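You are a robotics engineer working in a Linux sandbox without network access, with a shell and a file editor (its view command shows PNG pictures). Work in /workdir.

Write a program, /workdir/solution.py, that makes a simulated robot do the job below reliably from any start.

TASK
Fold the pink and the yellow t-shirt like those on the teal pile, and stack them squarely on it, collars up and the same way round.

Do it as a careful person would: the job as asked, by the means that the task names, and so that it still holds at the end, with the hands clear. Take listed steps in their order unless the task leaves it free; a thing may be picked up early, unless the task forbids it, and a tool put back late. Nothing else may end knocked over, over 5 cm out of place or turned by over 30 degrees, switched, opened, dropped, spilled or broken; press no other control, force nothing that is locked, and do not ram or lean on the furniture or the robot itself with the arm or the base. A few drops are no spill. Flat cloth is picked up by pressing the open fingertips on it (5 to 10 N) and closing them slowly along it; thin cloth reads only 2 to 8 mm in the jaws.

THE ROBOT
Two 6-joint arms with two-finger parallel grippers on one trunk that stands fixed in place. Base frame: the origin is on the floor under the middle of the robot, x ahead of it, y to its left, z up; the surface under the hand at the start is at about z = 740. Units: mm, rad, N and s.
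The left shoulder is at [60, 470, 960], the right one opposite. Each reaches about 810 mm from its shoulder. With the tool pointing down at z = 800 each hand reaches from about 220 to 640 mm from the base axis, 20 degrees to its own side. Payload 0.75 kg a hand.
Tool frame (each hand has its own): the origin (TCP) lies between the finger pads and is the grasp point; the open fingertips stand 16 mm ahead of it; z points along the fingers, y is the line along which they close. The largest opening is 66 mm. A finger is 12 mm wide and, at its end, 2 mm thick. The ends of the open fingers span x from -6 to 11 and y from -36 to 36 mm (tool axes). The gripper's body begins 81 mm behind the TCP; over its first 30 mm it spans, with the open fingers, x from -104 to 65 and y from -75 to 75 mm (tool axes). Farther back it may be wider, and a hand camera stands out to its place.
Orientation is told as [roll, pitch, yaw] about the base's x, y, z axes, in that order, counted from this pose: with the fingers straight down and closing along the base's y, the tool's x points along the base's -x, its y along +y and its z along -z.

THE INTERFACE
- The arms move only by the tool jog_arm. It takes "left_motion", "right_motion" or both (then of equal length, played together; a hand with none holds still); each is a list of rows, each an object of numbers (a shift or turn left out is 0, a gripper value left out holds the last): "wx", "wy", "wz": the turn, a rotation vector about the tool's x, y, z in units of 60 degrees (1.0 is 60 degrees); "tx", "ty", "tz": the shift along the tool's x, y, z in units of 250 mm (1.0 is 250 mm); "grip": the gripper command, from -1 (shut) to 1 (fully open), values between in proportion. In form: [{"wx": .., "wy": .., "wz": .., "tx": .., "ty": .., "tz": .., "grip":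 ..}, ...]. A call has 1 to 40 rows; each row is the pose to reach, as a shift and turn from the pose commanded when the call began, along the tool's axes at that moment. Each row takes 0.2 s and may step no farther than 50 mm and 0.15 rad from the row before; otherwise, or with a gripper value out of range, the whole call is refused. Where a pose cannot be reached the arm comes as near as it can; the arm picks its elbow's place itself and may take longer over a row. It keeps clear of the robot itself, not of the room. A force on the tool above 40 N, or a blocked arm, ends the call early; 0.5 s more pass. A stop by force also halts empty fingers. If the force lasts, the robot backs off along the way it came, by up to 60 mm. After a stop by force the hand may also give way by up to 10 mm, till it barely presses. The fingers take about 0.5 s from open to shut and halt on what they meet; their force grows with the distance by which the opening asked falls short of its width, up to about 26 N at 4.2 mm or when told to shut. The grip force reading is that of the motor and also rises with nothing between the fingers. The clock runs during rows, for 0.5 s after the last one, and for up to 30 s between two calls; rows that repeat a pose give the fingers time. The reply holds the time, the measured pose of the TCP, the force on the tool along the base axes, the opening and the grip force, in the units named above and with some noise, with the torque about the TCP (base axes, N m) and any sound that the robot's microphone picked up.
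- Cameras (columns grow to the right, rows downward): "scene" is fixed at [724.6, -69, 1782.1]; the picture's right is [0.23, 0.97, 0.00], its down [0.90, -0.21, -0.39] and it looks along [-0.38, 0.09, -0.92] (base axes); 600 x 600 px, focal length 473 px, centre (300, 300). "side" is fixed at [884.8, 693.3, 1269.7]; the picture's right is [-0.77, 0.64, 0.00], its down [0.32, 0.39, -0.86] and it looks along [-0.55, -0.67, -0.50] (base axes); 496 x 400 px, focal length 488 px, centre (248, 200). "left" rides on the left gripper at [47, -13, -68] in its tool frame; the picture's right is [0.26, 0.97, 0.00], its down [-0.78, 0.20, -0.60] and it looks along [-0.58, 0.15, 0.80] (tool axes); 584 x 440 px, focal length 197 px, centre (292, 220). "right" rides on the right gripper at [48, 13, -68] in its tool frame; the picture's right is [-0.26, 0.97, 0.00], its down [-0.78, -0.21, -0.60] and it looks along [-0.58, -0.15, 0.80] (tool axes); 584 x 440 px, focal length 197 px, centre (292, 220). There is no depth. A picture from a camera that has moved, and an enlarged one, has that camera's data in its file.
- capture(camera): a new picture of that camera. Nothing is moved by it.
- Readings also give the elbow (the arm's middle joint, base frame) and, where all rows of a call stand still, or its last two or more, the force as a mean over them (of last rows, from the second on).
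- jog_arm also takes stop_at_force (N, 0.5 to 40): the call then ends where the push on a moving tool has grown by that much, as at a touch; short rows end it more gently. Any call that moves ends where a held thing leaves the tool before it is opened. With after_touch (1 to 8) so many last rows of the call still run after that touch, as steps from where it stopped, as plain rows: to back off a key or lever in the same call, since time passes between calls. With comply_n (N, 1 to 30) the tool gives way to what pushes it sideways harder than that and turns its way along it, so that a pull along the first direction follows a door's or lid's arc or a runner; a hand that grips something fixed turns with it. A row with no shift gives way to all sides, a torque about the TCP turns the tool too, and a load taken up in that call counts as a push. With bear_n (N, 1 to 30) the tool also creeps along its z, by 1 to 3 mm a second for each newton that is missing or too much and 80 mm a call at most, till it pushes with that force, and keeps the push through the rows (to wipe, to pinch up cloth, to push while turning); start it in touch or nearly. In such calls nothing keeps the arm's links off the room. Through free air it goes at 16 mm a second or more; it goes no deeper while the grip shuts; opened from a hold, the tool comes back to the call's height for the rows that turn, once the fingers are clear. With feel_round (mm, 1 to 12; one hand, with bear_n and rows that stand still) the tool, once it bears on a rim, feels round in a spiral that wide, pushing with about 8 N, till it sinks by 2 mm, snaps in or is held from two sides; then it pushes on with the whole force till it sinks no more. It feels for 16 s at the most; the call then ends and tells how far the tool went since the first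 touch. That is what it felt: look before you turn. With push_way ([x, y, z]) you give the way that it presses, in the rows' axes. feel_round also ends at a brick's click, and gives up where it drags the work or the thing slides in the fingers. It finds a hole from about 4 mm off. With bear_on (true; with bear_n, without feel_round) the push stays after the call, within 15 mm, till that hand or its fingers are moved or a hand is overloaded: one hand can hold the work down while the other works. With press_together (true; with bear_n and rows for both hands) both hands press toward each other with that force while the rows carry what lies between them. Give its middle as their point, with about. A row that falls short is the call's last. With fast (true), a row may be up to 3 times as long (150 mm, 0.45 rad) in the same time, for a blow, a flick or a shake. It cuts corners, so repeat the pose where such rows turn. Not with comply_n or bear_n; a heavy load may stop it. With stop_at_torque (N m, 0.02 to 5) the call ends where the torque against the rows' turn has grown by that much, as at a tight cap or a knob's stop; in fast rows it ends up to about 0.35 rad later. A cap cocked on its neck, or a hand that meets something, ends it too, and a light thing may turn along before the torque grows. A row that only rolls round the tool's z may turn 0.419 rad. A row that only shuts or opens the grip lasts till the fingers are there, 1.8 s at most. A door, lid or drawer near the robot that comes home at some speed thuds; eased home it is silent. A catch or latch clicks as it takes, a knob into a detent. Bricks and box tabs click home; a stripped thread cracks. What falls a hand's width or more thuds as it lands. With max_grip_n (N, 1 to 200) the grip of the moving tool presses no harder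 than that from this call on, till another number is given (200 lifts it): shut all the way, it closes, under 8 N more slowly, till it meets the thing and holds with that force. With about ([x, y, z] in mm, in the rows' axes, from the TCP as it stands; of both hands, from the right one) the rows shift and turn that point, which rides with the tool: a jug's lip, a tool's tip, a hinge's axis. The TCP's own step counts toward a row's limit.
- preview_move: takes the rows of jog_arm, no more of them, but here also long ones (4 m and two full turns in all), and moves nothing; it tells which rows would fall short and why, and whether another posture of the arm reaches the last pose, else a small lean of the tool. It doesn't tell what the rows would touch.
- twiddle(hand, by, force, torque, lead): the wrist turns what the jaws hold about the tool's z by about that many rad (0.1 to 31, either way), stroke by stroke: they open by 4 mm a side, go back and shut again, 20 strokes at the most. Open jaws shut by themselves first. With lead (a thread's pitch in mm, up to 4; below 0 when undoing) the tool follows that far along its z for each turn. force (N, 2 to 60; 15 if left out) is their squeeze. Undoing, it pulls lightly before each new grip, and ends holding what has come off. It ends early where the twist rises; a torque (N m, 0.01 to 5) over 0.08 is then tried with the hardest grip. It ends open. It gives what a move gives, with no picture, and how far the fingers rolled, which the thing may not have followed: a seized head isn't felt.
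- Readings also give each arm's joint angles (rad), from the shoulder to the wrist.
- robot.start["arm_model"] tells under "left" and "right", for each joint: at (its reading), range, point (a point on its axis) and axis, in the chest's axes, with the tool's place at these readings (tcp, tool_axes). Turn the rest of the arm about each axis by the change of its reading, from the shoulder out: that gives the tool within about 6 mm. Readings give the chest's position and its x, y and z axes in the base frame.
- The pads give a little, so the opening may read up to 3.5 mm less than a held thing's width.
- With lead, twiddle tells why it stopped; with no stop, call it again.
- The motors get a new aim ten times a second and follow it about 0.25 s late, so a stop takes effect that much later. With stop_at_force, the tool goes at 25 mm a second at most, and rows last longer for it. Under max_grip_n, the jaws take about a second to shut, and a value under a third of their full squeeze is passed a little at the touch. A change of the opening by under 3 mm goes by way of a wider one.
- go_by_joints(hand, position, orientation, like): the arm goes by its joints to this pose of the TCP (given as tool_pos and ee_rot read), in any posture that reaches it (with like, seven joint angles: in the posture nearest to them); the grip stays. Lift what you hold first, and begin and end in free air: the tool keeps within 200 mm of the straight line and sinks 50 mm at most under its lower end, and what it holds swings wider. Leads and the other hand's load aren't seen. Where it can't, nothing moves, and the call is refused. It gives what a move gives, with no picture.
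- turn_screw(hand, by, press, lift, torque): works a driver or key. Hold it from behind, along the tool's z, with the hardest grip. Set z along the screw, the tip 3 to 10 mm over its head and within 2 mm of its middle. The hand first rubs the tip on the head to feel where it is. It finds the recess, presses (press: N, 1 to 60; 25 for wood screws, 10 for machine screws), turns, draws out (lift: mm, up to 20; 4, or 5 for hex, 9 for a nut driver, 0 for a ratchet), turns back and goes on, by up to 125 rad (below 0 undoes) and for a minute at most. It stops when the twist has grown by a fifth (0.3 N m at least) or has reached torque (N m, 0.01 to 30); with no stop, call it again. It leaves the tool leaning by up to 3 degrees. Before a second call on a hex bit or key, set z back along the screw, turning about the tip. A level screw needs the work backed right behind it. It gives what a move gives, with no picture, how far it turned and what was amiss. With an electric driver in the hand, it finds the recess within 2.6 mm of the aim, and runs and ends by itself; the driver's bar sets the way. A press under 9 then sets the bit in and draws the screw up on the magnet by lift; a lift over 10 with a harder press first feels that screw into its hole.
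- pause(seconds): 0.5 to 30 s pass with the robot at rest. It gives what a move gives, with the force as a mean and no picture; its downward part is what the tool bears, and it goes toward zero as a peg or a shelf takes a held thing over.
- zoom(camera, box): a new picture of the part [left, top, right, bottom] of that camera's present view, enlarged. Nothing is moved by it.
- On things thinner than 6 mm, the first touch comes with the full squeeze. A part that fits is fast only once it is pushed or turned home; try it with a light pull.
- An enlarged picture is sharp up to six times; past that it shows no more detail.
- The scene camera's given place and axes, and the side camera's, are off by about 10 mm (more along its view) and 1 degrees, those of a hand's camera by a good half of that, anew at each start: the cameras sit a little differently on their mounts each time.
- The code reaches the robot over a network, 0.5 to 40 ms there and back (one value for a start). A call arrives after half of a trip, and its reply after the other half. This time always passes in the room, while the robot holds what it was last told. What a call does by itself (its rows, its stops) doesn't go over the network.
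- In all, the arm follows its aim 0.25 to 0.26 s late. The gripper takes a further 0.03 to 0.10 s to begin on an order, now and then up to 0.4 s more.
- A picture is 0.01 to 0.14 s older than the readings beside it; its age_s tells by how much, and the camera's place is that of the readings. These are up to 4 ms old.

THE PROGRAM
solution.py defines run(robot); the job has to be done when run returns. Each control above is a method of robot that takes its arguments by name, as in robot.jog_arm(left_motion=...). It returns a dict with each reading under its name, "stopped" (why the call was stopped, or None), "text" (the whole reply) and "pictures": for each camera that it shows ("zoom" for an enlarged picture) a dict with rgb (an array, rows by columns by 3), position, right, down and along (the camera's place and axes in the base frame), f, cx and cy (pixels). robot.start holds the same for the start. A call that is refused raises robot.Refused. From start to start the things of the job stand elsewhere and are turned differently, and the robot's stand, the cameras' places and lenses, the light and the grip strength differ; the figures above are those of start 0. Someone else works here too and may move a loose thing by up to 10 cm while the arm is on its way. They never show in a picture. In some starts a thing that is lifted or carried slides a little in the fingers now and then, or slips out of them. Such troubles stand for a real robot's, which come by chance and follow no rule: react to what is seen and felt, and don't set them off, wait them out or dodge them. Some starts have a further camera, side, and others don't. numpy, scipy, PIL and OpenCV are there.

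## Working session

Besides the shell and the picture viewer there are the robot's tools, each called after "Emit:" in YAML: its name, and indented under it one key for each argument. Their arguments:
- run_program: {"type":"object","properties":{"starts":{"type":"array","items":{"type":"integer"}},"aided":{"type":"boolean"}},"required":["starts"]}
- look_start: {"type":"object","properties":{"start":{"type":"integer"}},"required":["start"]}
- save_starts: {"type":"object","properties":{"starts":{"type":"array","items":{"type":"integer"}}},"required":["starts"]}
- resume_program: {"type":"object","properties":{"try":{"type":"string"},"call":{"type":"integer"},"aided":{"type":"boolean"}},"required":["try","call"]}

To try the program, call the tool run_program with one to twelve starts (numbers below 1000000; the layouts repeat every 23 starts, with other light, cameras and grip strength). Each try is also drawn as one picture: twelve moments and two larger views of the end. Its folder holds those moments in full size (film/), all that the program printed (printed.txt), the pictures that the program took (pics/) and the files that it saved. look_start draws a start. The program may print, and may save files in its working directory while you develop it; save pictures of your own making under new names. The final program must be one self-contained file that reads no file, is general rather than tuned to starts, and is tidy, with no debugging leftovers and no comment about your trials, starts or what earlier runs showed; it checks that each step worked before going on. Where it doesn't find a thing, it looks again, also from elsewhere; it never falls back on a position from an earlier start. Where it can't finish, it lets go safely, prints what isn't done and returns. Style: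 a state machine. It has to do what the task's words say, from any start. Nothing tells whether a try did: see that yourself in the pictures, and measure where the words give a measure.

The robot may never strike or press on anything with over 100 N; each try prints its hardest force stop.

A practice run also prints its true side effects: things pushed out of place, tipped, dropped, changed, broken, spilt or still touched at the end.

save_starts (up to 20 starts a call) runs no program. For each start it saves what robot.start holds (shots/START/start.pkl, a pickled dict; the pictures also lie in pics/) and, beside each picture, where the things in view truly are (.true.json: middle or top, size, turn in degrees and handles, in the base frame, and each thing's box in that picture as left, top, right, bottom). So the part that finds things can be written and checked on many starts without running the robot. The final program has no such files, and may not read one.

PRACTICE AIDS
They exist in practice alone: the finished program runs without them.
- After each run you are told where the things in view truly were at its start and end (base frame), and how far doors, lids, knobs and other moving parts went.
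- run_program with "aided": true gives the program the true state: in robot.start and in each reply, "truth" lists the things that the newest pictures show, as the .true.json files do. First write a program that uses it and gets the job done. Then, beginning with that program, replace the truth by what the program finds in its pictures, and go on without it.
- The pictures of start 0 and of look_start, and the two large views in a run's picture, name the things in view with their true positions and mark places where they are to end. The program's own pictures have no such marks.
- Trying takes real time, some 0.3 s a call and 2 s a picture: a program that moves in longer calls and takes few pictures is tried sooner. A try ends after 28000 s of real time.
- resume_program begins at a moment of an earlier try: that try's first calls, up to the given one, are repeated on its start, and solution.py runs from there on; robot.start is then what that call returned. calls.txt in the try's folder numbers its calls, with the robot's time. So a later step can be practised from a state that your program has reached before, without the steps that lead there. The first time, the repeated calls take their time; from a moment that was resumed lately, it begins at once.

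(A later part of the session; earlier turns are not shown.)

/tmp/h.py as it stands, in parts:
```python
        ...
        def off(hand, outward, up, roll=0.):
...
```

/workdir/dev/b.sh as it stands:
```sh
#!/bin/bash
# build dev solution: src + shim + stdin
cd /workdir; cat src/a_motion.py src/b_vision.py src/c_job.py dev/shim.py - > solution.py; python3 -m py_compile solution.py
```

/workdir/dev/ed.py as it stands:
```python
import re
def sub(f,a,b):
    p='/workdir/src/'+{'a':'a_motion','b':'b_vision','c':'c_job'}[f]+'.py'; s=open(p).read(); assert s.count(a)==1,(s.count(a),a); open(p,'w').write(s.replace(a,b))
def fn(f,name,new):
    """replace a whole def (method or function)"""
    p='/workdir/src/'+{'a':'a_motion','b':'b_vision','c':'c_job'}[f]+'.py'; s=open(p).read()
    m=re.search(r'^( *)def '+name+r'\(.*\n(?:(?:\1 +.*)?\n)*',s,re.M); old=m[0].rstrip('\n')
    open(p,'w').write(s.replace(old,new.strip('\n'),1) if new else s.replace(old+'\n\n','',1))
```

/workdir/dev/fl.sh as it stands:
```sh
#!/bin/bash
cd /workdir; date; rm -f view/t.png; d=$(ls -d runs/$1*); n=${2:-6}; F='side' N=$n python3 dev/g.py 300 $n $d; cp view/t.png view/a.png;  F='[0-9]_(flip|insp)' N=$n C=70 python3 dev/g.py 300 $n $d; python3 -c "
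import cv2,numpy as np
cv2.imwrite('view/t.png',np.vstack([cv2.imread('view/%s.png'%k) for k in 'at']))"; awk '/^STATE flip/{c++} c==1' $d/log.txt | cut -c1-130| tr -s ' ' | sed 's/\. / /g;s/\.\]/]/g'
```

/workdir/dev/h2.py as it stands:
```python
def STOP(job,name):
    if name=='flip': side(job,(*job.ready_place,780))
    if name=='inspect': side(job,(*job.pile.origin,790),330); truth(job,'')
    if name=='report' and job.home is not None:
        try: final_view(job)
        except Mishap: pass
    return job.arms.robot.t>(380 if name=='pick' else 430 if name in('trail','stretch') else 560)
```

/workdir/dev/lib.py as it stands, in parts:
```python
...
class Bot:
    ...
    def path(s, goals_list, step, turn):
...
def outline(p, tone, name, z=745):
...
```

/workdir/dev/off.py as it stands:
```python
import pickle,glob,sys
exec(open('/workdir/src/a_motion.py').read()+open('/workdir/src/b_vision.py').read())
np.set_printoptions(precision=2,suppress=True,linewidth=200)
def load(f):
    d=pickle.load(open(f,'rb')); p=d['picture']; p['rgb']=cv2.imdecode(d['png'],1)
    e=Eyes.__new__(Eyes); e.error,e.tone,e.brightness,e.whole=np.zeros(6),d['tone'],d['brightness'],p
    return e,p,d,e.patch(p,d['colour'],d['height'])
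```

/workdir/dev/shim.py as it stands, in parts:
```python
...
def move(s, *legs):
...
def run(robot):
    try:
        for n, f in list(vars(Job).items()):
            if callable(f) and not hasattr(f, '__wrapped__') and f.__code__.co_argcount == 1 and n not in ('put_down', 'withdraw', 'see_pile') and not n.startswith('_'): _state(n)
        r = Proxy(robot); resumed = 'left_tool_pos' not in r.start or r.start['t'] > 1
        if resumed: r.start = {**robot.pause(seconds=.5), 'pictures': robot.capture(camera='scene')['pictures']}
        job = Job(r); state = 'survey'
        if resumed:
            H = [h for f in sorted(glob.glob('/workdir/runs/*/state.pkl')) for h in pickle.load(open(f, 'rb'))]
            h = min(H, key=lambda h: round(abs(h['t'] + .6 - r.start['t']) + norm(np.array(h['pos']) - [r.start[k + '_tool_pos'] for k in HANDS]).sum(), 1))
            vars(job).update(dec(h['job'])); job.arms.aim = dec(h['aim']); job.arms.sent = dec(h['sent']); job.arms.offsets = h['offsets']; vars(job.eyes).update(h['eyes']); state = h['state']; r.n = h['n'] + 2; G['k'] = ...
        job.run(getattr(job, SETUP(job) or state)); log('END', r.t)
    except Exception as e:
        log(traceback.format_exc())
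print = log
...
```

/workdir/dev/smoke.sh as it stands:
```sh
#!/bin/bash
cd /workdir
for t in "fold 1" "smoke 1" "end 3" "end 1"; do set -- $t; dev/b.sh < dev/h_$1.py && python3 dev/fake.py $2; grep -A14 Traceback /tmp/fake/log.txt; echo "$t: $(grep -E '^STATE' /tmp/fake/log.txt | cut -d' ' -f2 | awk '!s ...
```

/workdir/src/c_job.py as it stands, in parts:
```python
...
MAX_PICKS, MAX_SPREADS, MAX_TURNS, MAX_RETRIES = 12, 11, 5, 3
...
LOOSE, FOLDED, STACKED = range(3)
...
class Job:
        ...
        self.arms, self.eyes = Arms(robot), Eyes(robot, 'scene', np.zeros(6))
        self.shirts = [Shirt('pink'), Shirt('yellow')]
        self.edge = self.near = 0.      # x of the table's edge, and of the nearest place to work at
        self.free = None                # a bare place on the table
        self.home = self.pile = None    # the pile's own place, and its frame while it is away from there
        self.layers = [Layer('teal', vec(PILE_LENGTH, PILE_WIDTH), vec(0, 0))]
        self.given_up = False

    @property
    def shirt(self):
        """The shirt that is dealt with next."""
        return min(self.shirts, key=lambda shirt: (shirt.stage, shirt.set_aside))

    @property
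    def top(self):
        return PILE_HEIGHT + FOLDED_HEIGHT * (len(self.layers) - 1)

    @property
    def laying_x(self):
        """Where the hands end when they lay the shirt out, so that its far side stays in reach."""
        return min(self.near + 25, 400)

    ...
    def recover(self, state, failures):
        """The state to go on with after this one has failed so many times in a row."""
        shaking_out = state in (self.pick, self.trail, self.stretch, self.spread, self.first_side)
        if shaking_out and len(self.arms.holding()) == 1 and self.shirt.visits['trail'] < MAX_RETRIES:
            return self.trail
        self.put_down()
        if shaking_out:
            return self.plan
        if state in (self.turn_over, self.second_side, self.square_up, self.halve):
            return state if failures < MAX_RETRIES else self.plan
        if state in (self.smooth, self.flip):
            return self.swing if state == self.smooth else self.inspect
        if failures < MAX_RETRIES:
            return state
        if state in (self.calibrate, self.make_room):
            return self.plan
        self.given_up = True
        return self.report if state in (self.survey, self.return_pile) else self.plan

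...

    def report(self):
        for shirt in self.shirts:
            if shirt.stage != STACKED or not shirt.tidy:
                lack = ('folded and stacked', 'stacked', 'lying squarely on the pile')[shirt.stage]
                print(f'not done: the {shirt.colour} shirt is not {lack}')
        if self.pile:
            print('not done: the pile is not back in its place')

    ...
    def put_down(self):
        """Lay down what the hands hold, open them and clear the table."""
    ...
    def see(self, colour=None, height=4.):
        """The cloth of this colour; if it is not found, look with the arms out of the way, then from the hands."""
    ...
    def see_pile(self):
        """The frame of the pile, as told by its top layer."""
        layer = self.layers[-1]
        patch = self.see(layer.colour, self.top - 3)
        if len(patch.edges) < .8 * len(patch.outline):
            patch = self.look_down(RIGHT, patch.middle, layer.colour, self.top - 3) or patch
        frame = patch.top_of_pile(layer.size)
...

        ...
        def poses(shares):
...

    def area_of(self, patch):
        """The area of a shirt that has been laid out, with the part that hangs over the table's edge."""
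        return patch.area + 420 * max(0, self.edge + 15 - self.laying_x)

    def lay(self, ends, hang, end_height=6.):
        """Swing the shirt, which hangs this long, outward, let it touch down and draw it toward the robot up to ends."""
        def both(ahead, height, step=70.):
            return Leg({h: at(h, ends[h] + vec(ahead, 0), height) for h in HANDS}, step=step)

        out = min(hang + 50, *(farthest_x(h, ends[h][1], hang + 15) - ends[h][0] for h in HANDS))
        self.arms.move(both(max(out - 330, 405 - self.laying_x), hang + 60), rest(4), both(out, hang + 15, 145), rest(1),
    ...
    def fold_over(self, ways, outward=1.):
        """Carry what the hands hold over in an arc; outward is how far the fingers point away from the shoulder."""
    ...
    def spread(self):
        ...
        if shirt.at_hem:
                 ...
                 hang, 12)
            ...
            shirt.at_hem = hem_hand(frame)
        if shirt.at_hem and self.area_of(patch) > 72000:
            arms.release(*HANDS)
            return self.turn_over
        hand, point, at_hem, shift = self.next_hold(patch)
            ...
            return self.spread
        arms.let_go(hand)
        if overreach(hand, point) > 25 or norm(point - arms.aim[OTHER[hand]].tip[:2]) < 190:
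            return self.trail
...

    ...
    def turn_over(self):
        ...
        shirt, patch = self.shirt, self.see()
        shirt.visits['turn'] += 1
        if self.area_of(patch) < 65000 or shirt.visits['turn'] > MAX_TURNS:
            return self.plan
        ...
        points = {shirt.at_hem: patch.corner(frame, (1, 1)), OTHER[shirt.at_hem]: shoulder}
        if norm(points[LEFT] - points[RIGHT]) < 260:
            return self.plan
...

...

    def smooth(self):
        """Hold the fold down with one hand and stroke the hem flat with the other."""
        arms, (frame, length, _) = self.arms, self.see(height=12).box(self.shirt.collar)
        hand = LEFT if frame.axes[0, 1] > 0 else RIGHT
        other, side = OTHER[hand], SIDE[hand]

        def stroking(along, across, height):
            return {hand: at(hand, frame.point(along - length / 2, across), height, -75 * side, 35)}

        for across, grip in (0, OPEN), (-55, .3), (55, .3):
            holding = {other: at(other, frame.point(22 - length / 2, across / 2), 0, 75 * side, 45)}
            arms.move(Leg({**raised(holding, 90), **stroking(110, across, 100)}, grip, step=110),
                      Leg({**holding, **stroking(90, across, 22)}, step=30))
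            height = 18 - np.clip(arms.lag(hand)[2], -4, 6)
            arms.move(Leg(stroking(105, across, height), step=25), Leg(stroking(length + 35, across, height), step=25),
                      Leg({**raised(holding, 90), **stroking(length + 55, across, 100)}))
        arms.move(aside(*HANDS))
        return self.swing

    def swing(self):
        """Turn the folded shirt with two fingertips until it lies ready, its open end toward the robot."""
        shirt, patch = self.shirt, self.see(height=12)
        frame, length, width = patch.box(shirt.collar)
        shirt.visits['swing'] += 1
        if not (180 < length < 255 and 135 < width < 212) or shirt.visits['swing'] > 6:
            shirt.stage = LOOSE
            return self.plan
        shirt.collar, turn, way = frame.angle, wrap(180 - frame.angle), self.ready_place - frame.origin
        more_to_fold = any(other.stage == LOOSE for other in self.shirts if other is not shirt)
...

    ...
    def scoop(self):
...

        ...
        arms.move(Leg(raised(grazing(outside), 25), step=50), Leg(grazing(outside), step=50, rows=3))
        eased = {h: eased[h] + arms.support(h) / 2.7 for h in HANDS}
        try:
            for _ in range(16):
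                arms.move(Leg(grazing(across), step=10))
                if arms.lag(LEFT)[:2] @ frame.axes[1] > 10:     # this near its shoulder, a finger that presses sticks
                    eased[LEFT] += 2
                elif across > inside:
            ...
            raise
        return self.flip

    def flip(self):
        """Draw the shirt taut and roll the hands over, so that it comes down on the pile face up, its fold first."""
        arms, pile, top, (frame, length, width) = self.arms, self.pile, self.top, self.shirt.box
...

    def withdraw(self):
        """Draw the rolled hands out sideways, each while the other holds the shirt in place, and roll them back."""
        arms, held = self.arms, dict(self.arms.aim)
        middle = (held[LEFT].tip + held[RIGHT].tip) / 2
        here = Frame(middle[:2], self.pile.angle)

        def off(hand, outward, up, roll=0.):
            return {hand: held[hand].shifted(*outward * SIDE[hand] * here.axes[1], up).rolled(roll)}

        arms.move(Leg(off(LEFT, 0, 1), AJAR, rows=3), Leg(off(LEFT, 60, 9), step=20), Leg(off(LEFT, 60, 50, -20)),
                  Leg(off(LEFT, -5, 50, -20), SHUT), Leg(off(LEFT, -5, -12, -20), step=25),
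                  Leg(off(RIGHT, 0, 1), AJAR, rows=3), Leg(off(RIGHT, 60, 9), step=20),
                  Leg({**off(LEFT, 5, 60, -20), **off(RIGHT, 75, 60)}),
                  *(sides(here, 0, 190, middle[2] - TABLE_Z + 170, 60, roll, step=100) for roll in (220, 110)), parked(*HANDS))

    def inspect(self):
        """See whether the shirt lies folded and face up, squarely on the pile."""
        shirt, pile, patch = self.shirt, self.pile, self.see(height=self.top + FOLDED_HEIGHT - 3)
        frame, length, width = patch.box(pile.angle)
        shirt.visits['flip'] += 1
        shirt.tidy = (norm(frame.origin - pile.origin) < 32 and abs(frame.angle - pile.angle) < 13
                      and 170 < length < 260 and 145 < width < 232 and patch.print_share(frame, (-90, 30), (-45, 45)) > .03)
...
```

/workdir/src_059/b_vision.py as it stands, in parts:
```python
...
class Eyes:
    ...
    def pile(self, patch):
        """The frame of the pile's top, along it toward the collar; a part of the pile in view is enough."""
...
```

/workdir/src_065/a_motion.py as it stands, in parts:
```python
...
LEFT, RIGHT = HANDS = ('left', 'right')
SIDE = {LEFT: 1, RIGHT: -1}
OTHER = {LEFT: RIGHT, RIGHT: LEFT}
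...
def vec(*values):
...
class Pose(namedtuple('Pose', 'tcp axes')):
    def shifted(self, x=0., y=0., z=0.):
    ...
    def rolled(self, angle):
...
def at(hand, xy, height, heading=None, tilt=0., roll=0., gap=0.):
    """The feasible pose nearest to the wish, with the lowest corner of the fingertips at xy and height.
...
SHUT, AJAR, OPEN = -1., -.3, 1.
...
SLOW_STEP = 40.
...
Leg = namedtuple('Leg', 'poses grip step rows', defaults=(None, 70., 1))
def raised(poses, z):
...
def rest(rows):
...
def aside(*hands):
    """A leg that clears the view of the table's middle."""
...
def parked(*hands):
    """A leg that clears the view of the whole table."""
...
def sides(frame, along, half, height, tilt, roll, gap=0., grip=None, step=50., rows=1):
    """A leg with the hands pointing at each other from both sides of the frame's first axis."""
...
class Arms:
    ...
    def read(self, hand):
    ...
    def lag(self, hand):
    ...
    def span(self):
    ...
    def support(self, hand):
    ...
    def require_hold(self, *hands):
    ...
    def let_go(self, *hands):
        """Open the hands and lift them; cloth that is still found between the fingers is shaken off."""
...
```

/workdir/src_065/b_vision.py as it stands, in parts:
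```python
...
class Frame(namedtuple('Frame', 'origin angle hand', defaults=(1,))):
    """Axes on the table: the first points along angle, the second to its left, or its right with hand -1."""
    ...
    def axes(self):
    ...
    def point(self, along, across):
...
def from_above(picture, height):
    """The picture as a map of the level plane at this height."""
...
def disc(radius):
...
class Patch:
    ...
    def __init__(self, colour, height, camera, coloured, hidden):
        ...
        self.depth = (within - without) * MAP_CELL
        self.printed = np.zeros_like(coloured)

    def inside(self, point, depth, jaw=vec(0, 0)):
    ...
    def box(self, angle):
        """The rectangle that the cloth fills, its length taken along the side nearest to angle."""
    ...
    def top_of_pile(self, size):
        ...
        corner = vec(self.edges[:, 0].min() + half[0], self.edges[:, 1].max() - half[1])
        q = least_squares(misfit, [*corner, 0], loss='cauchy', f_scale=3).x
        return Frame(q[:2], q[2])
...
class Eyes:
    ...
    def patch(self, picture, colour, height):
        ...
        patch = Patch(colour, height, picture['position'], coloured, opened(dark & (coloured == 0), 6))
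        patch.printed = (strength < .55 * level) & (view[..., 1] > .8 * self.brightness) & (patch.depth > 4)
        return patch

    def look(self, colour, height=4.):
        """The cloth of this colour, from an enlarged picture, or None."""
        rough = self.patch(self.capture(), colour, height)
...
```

Emit:
resume_program:
  try: "065_start146"
  call: 279

```text
start 146: the program ran to its end; ended at 378 s after 50 calls; force stops 0; side effects: shirt pile was pushed out of place; picture: runs/068_start146/film.png
truly, at the start (base frame, mm): pink t-shirt middle [318.0, 405.0, 766.0], its own corners (two of the hem, then the upper outer ends) [[334.0, 395.0, 741.0], [314.0, 458.0, 741.0], [301.0, 498.0, 745.0], [366.0, 318.0, 741.0]], the middle of its top edge [344.0, 517.0, 741.0], 24% lying open; yellow t-shirt middle [283.0, -391.0, 766.0], its own corners (two of the hem, then the upper outer ends) [[271.0, -377.0, 741.0], [271.0, -444.0, 741.0], [271.0, -486.0, 745.0], [264.0, -294.0, 741.0]], the middle of its top edge [224.0, -490.0, 741.0], 24% lying open
truly, at the end (base frame, mm): pink t-shirt middle [418.0, 506.0, 752.0], its own corners (two of the hem, then the upper outer ends) [[329.0, 536.0, 755.0], [323.0, 503.0, 753.0], [430.0, 564.0, 745.0], [340.0, 489.0, 747.0]], the middle of its top edge [315.0, 502.0, 742.0], 23% lying open; yellow t-shirt middle [430.0, -181.0, 795.0], its own corners (two of the hem, then the upper outer ends) [[538.0, -143.0, 788.0], [532.0, -229.0, 792.0], [448.0, -190.0, 790.0], [420.0, -225.0, 800.0]], the middle of its top edge [540.0, -187.0, 787.0], 25% lying open
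```

```bash
cd /workdir && dev/fl.sh 068
```

```text
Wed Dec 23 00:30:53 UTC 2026
STATE flip call 296 t 351.4
 mv#297 t352.5 l:[384 222 47] e[-3 -7 2] Fz5 w6.8 r:[377 129 46] e[-4 7 1] Fz-4 w8.1 
 mv#298 t356.5 l:[ 306 -139 238] e[-6 -1 -4] Fz4 w6.8 r:[ 309 -229 243] e[-2 5 0] Fz-6 w7.9 
 mv#299 t359.2 l:[ 482 -142 59] e[-6 -4 -2] Fz7 w6.8 r:[ 478 -226 61] e[-5 9 4] Fz5 w7.9 
 mv#300 t360.1 l:[ 479 -141 55] e[-9 -9 -6] Fz-4 w6.5 r:[ 477 -226 53] e[-6 15 6] Fz8 w8.0 
 mv#305 t362.1 l:[488 -76 68] e[ -1 2 -18] Fz-8 w22.7 r:[ 479 -231 52] e[-4 11 5] Fz8 w8.0 
 mv#312 t367.1 l:[486 -79 47] e[ -3 4 -20] Fz-8 w0.0 r:[ 480 -231 52] e[-3 10 5] Fz5 w8.0 
 mv#316 t370.1 l:[ 487 -144 55] e[-1 -0 5] Fz10 w0.0 r:[ 482 -290 71] e[-1 6 -6] Fz-8 w23.0 
 mv#320 t373.1 l:[ 487 -144 55] e[-1 -0 5] Fz9 w0.0 r:[ 485 -284 64] e[2 7 2] Fz3 w0.0 
 mv#324 t377.5 l:[193 753 281] e[ -7 -6 -14] Fz-4 w0.0 r:[ 198 -754 282] e[ -2 5 -13] Fz-3 w0.0 
STATE inspect call 325 t 377.5
 box [ 440 -186] 1 204x174 ext [219 184]
 print 0.27
STATE plan call 327 t 377.5
END 377.5
```

View /workdir/view/t.png

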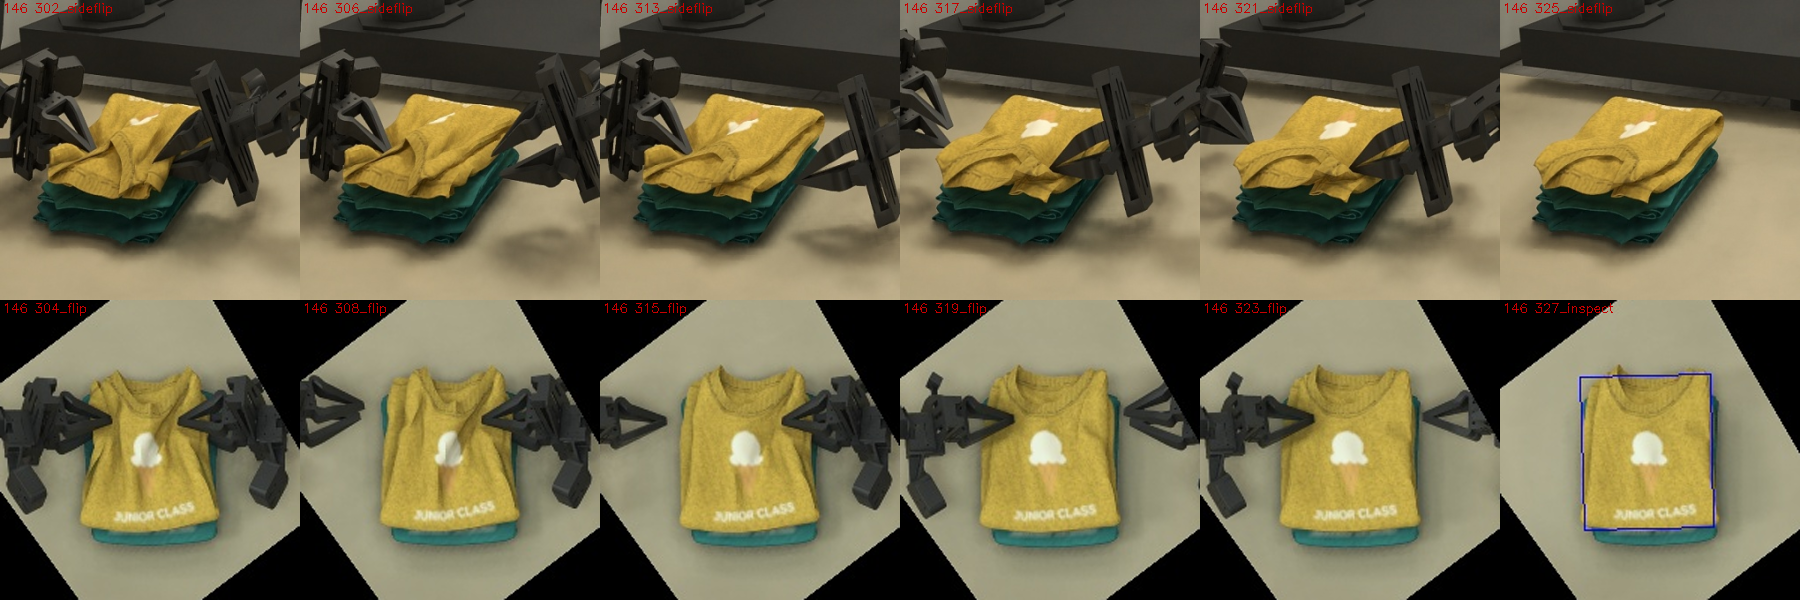

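```bash
cd /workdir; cat > dev/wr.py <<'E'
exec(open('/workdir/dev/off.py').read())
for d in sys.argv[1:]:
    fs=sorted(glob.glob(d+'/v*.pkl'),key=lambda f:int(re.search(r'/v(\d+)',f)[1])); o=''
    for i,f in enumerate(fs):
        if 'smooth' in f and i+1<len(fs) and 'swing' in fs[i+1]:
            o+=' |'
            for g in f,fs[i+1]:
                e,p,dd,P=load(g); v=from_above(p,dd['height']).astype(np.float32)[...,0]; v=cv2.GaussianBlur(v,(0,0),.7); m=P.depth>14
                dark=(v<.88*cv2.morphologyEx(v,cv2.MORPH_CLOSE,disc(14)))[m].mean(); b=P.box(90)
                o+=' %2.0f'%(100*dark)
            o+=' f%.2f'%(P.area/b.length/b.width)
    if o: print(d[-3:],o)
E
python3 dev/wr.py runs/063_start1{28,29,31,36,44} runs/065*
```

```text
128  | 33  4 f1.01 | 31 15 f1.01
129  | 32 25 f1.01 | 30 17 f1.01
131  | 33 26 f0.99 | 32 14 f1.01
136  | 33 31 f0.98 | 30 16 f1.00
144  | 32 24 f1.01 | 38 20 f1.01
145  | 33 13 f1.02 | 34  6 f1.02
146  | 33 16 f1.01 | 31  6 f1.01
147  | 22  3 f1.00 | 26 25 f1.00
148  | 32 12 f1.00 | 45 29 f0.99
149  | 31 10 f1.00 | 32  8 f1.01
150  | 38 34 f0.99 | 24  6 f1.00
155  | 35  7 f0.99 | 32 13 f0.99
156  | 33 10 f1.01 | 38  4 f1.01
161  | 32  8 f1.01 | 30 10 f1.01
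164  | 37 13 f1.00
165  | 34  3 f1.02
```

```bash
cd /workdir && python3 - <<'E'
import sys; sys.path.insert(0,'/workdir/dev')
from ed import *
fn('c','flip','''
    def lift(self):
        """Draw the shirt taut and carry it, hanging, to the near end of the pile."""
        arms, top, (frame, length, width) = self.arms, self.top, self.shirt.box
        hang = length - self.shirt.depth
        start = length / 2 - hang
        for half in width / 2 - vec(34, 27, 20, 13):
            arms.move(sides(frame, start, half, 45, 72, 90, step=20))
            if 2 * half - arms.span() > 13:
                break
        self.shirt.span = arms.span() + 4
        half = self.shirt.span / 2
        rise = sides(frame, start + 30, half, 120, 85, 120), sides(frame, start + 60, half, top + hang + 30, 85, 170)
        try:
            arms.move(*rise, sides(self.pile, -length / 2 - 21, half, top + hang + 36, 85, 180), rest(2))
            arms.require_hold(*HANDS)
        except Mishap:
            arms.move(rise[1], sides(frame, start + 60, half + 15, 60, 70, 90))
            raise
        return self.flip

    def flip(self):
        """Roll the hands over, so that the shirt comes down on the pile face up, its fold first."""
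        arms, shirt = self.arms, self.shirt
        hang, end = shirt.box.length - shirt.depth, shirt.box.length / 2 - shirt.depth - 3
        skew = (arms.lag(LEFT) - arms.lag(RIGHT)) * vec(.5, 0, .5)
        legs = [sides(self.pile, end - back, shirt.span / 2, self.top + height, tilt, roll)
                for back, height, tilt, roll in ((hang + 18, hang - 4, 85, 195), (.63 * hang, .82 * hang, 82, 225),
                                                 (.21 * hang, .46 * hang, 77, 255), (0, 17, 70, 270))]
        try:
            arms.move(*(Leg({h: leg.poses[h].shifted(*-SIDE[h] * skew) for h in HANDS}, step=35) for leg in legs))
        except Stopped:
            arms.move(legs[-1]._replace(step=SLOW_STEP))
        return self.withdraw
''')
fn('c','withdraw','''
    def withdraw(self):
        """Draw each hand out sideways and stroke that side flat, while the other hand holds the pile down."""
        arms, held = self.arms, dict(self.arms.aim)
        here = Frame((held[LEFT].tip + held[RIGHT].tip)[:2] / 2, self.pile.angle)

        def off(hand, outward, up, unroll=20.):
            return {hand: held[hand].shifted(*outward * SIDE[hand] * here.axes[1], up).rolled(-unroll * SIDE[hand])}

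        def leave(hand, sag):
            """The legs for one hand, whose arm sinks by sag as it draws back."""
            return (Leg(off(hand, 3, 12 + sag / 4, 0), AJAR, rows=3), Leg(off(hand, 60, 18 + sag, 0), step=20),
                    Leg(off(hand, 60, 55)), Leg(off(hand, -30, 55), SHUT),
                    Leg(off(hand, -30, sag / 2 - 3), step=30), Leg(off(hand, 55, sag - 2), step=20), Leg(off(hand, 60, 55)))

        arms.move(Leg(off(RIGHT, 6, -10, 0), rows=2), *leave(LEFT, 10))
        arms.move(Leg(off(LEFT, -5, 50)), Leg(off(LEFT, -5, -12), step=25), *leave(RIGHT, 0))
        arms.move(Leg({**off(LEFT, 5, 60), **off(RIGHT, 75, 60)}),
                  *(sides(here, 0, 190, self.top + 185, 60, roll, step=100) for roll in (220, 110)), parked(*HANDS))
        return self.inspect
''')
sub('c','''            raise
        return self.flip

    def lift''','''            raise
        return self.lift

    def lift''')
sub('c','''        if state in (self.smooth, self.flip):
            return self.swing if state == self.smooth else self.inspect
        if failures < MAX_RETRIES:''','''        if state == self.smooth:
            return self.swing
        if state == self.lift:
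            return self.begin_anew
        if state in (self.flip, self.withdraw):
            return self.inspect
        if failures < MAX_RETRIES + 2 * (state == self.scoop):''')
sub('c','''    def report(self):''','''    def begin_anew(self):
        self.shirt.stage = LOOSE
        return self.plan

    def report(self):''')
sub('c','''            shirt.stage = LOOSE
            return self.plan
        shirt.collar, turn''','''            return self.begin_anew
        shirt.collar, turn''')
sub('c','''            self.put_down()
        self.shirt.stage = LOOSE
        return self.plan''','''            self.put_down()
        return self.begin_anew''')
sub('c','''                if arms.lag(LEFT)[:2] @ frame.axes[1] > 10:     # this near its shoulder, a finger that presses sticks
''','''                eased[RIGHT] += 2 * (arms.support(RIGHT) > 13 and arms.lag(RIGHT)[2] > -2)
                if arms.lag(LEFT)[:2] @ frame.axes[1] > 10:
''')
sub('c','''        eased = {h: eased[h] + arms.support(h) / 2.7 for h in HANDS}
''','''        eased = {h: eased[h] + arms.support(h) / 2.7 for h in HANDS}        # a finger that presses digs in and sticks
''')
fn('c','smooth','''
    def smooth(self):
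        """Hold the fold down with one hand and stroke the hem flat with the other, until few creases show."""
        arms, shirt, patch = self.arms, self.shirt, self.see(height=12)
        if shirt.visits['smooth'] and patch.creases < .18:
            return self.swing
        if shirt.visits['smooth'] == MAX_RETRIES:
            return self.swing if patch.creases < .28 else self.begin_anew
        held, start, tilt = (14, 52, 45) if shirt.visits['smooth'] else (22, 85, 35)
        shirt.visits['smooth'] += 1
        frame, length, _ = patch.box(shirt.collar)
        hand = LEFT if frame.axes[0, 1] > 0 else RIGHT
        other, side = OTHER[hand], SIDE[hand]

        def stroking(along, across, height):
            return {hand: at(hand, frame.point(along - length / 2, across), height, -75 * side, tilt)}

        for across, grip in (0, OPEN), (-55, .3), (55, .3):
            holding = {other: at(other, frame.point(held - length / 2, across / 2), 0, 75 * side, 45)}
            arms.move(Leg({**raised(holding, 90), **stroking(110, across, 100)}, grip, step=110),
                      Leg({**raised(holding, 35), **stroking(start, across, 50)}),
                      Leg({**holding, **stroking(start, across, 22)}, step=30))
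            height = 18 - np.clip(arms.lag(hand)[2], -4, 6)
            arms.move(*(Leg(stroking(along, across, height), step=25) for along in (start + 15, length + 35)),
                      Leg({**raised(holding, 90), **stroking(length + 55, across, 100)}))
        arms.move(aside(*HANDS))
        return self.smooth
''')
sub('b','''        self.printed = np.zeros_like(coloured)
''','''        self.printed = np.zeros_like(coloured)      # where it shows the white print
        self.creases = 0.                           # the share of it that lies in the shadow of creases
''')
sub('b','''& (patch.depth > 4)
''','''& (patch.depth > 4)
        shade = cv2.GaussianBlur(view[..., 0].astype(np.float32), (0, 0), .7)
        grooves, inner = shade < .88 * cv2.morphologyEx(shade, cv2.MORPH_CLOSE, disc(14)), patch.depth > 14
        patch.creases = (grooves & inner).sum() / max(1, inner.sum())
''')
# far tables
fn('c','area_of','''
    def area_of(self, patch):
        """The area of a shirt that has been laid out, with the part that is hidden at the table's edge."""
        return patch.area + 420 * self.overhang

    def turn_back_overhang(self):
        """Fold the held edge onto the table; hanging over, it would pull the shirt to the floor."""
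        if self.overhang > 10:
            self.fold_over(dict.fromkeys(HANDS, vec(2 * self.overhang, 0)), .5)
''')
sub('c','''    @property
    def ready_place(self):''','''    @property
    def overhang(self):
        return max(0, self.edge + 18 - self.laying_x)

    @property
    def ready_place(self):''')
sub('c','return min(self.near + 25, 400)','return min(self.near + 25, 410)')
sub('c','''> 72000:
            arms.release''','''> 72000:
            self.turn_back_overhang()
            arms.release''')
sub('c','''        arms.let_go(hand)
        if overreach''','''        self.turn_back_overhang()
        arms.let_go(hand)
        if overreach''')
E
sed -i "s/('put_down', 'withdraw', 'see_pile')/('put_down', 'turn_back_overhang', 'see_pile')/" dev/shim.py; sed -i "s/if name=='flip': side/if name=='lift': side/" dev/h2.py; dev/smoke.sh; ls shots | tr '\n' ' '; ls shots/9 shots/9/pics; grep -n -A12 "STATE return_pile" runs/065_start147/log.txt | grep pile; rm view/t.png; F='_pile' C=50 python3 dev/g.py 260 6 runs/065_start147
```

```text
fold 1: survey turn_over first_side second_side square_up halve smooth swing begin_anew plan pick 
smoke 1: survey plan pick trail stretch spread turn_over 
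spread: no side of the shirt was found
trail: the trailing end is out of reach
end 3: survey fetch_pile set_aside swing plan bring scoop lift flip withdraw inspect unstack begin_anew return_pile pick trail 
trail: the trailing end is out of reach
end 1: survey fetch_pile set_aside swing plan bring scoop lift flip withdraw inspect unstack begin_anew return_pile pick trail 
trail: the trailing end is out of reach
0 1 10 11 12 13 14 15 16 17 18 19 2 20 21 22 23 24 3 4 46 5 6 7 8 9 shots/9:
pics
start.pkl

shots/9/pics:
000_left.json
000_left.png
000_left.true.json
000_right.json
000_right.png
000_right.true.json
000_scene.json
000_scene.png
000_scene.true.json
000_side.json
000_side.png
000_side.true.json
336:STATE return_pile call 353 t 444.3
338-  pile [ 438. -188.] 3.2
```

View /workdir/view/t.png

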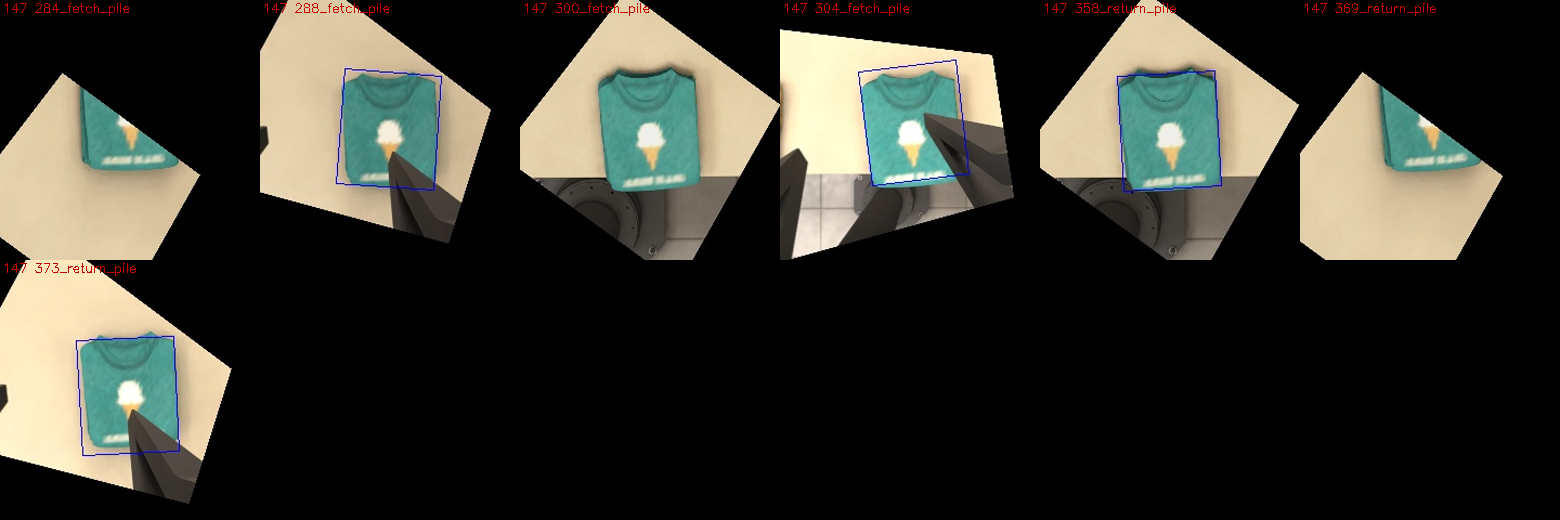

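```bash
cd /workdir && python3 - <<'E'
import sys; sys.path.insert(0,'/workdir/dev')
from ed import *
sub('c','''        if len(patch.edges) < .8 * len(patch.outline):
''','''        if patch.outline[:, 0].min() < self.edge + 10:      # what is dark beside it is the floor, which hides nothing
            patch.edges = patch.outline
        if len(patch.edges) < .8 * len(patch.outline):
''')
sub('b',"[*corner, 0], loss='cauchy', f_scale=3)","[*corner, 0], loss='cauchy', f_scale=8)")
E
rm view/t.png; F='spread|turn_over' K=5 N=14 C=20 python3 dev/g.py 215 7 runs/065_start148; grep -E "^STATE (turn|spread)|  fit" runs/065_start148/log.txt | sed -n '13,34p' | tr -s ' ' | paste - - | cut -c7-120
```

```text
spread call 169 t 203.0 span 415	 fit [267. -5.] -91 78/86 A61 p0.00 34 25 64
spread call 177 t 217.4 span 318	 fit [470. -72.] 80 100/0 A86 p0.00 -71 -183 -211
spread call 188 t 235.3 span 493	 fit [358. -40.] 69 88/0 A82 p0.10 -28 -83 -147
spread call 196 t 250.1 span 362	 fit [399. -78.] 112 71/0 A85 p0.00 0 -105 -61
turn_over call 201 t 259.1	 fit [401. -79.] 113 72/0 A96 p0.00 -1 -128 -75
spread call 208 t 266.8 span 257	 fit [386. 1.] 93 72/0 A82 p0.00 -67 -102 0
turn_over call 213 t 276.1	 fit [384. 2.] 92 71/0 A98 p0.09 -85 -102 -101
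spread call 219 t 282.4 span 253	 fit [403. 31.] -56 82/67 A90 p0.00 -50 -118 -91
turn_over call 224 t 291.5	 fit [432. 16.] 138 73/68 A105 p0.00 -109 -197 -51
spread call 231 t 299.0 span 253	 fit [412. 44.] -48 85/1 A88 p0.03 -36 -53 -97
turn_over call 236 t 307.8	 fit [413. 16.] -41 66/78 A104 p0.07 -46 -181 -76
```

View /workdir/view/t.png

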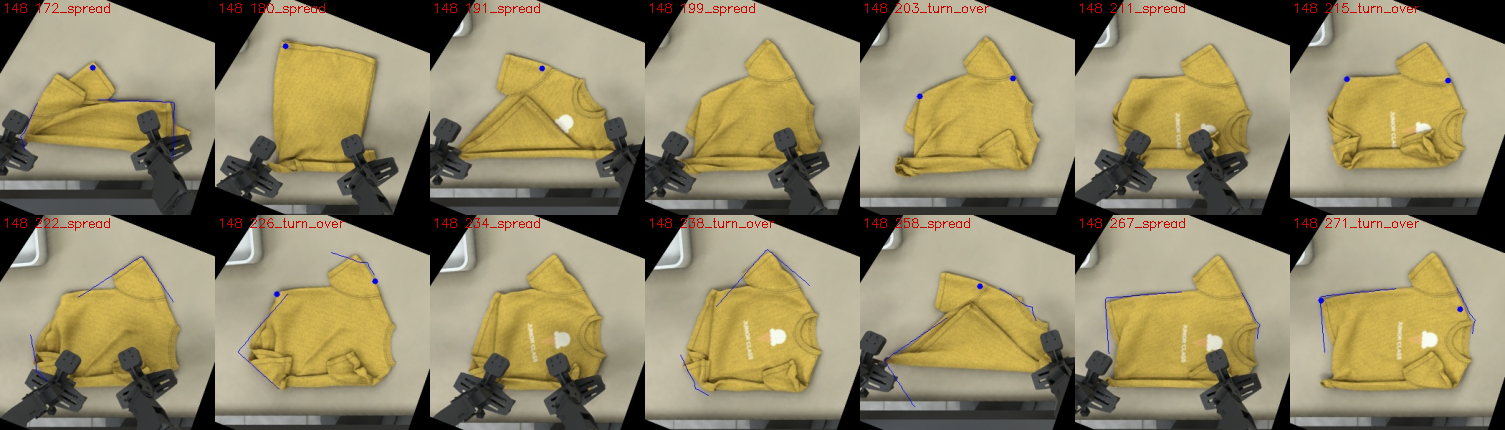

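```bash
cd /workdir && python3 - <<'E'
import sys; sys.path.insert(0,'/workdir/dev')
from ed import *
sub('c',"points[RIGHT]) < 260:","points[RIGHT]) < (250 if shirt.visits['turn'] == 1 else 310):")
sub('c',"""        shirt.visits['turn'] += 1
""","""        shirt.visits['turn'] += 1
""")
E
dev/smoke.sh; dev/b.sh < dev/h2.py; cp -r src src_069
```

```text
fold 1: survey turn_over first_side second_side square_up halve smooth swing begin_anew plan pick 
smoke 1: survey plan pick trail stretch spread turn_over 
spread: no side of the shirt was found
trail: the trailing end is out of reach
end 3: survey fetch_pile set_aside swing plan bring scoop lift flip withdraw inspect unstack begin_anew return_pile pick trail 
trail: the trailing end is out of reach
end 1: survey fetch_pile set_aside swing plan bring scoop lift flip withdraw inspect unstack begin_anew return_pile pick trail 
trail: the trailing end is out of reach
```

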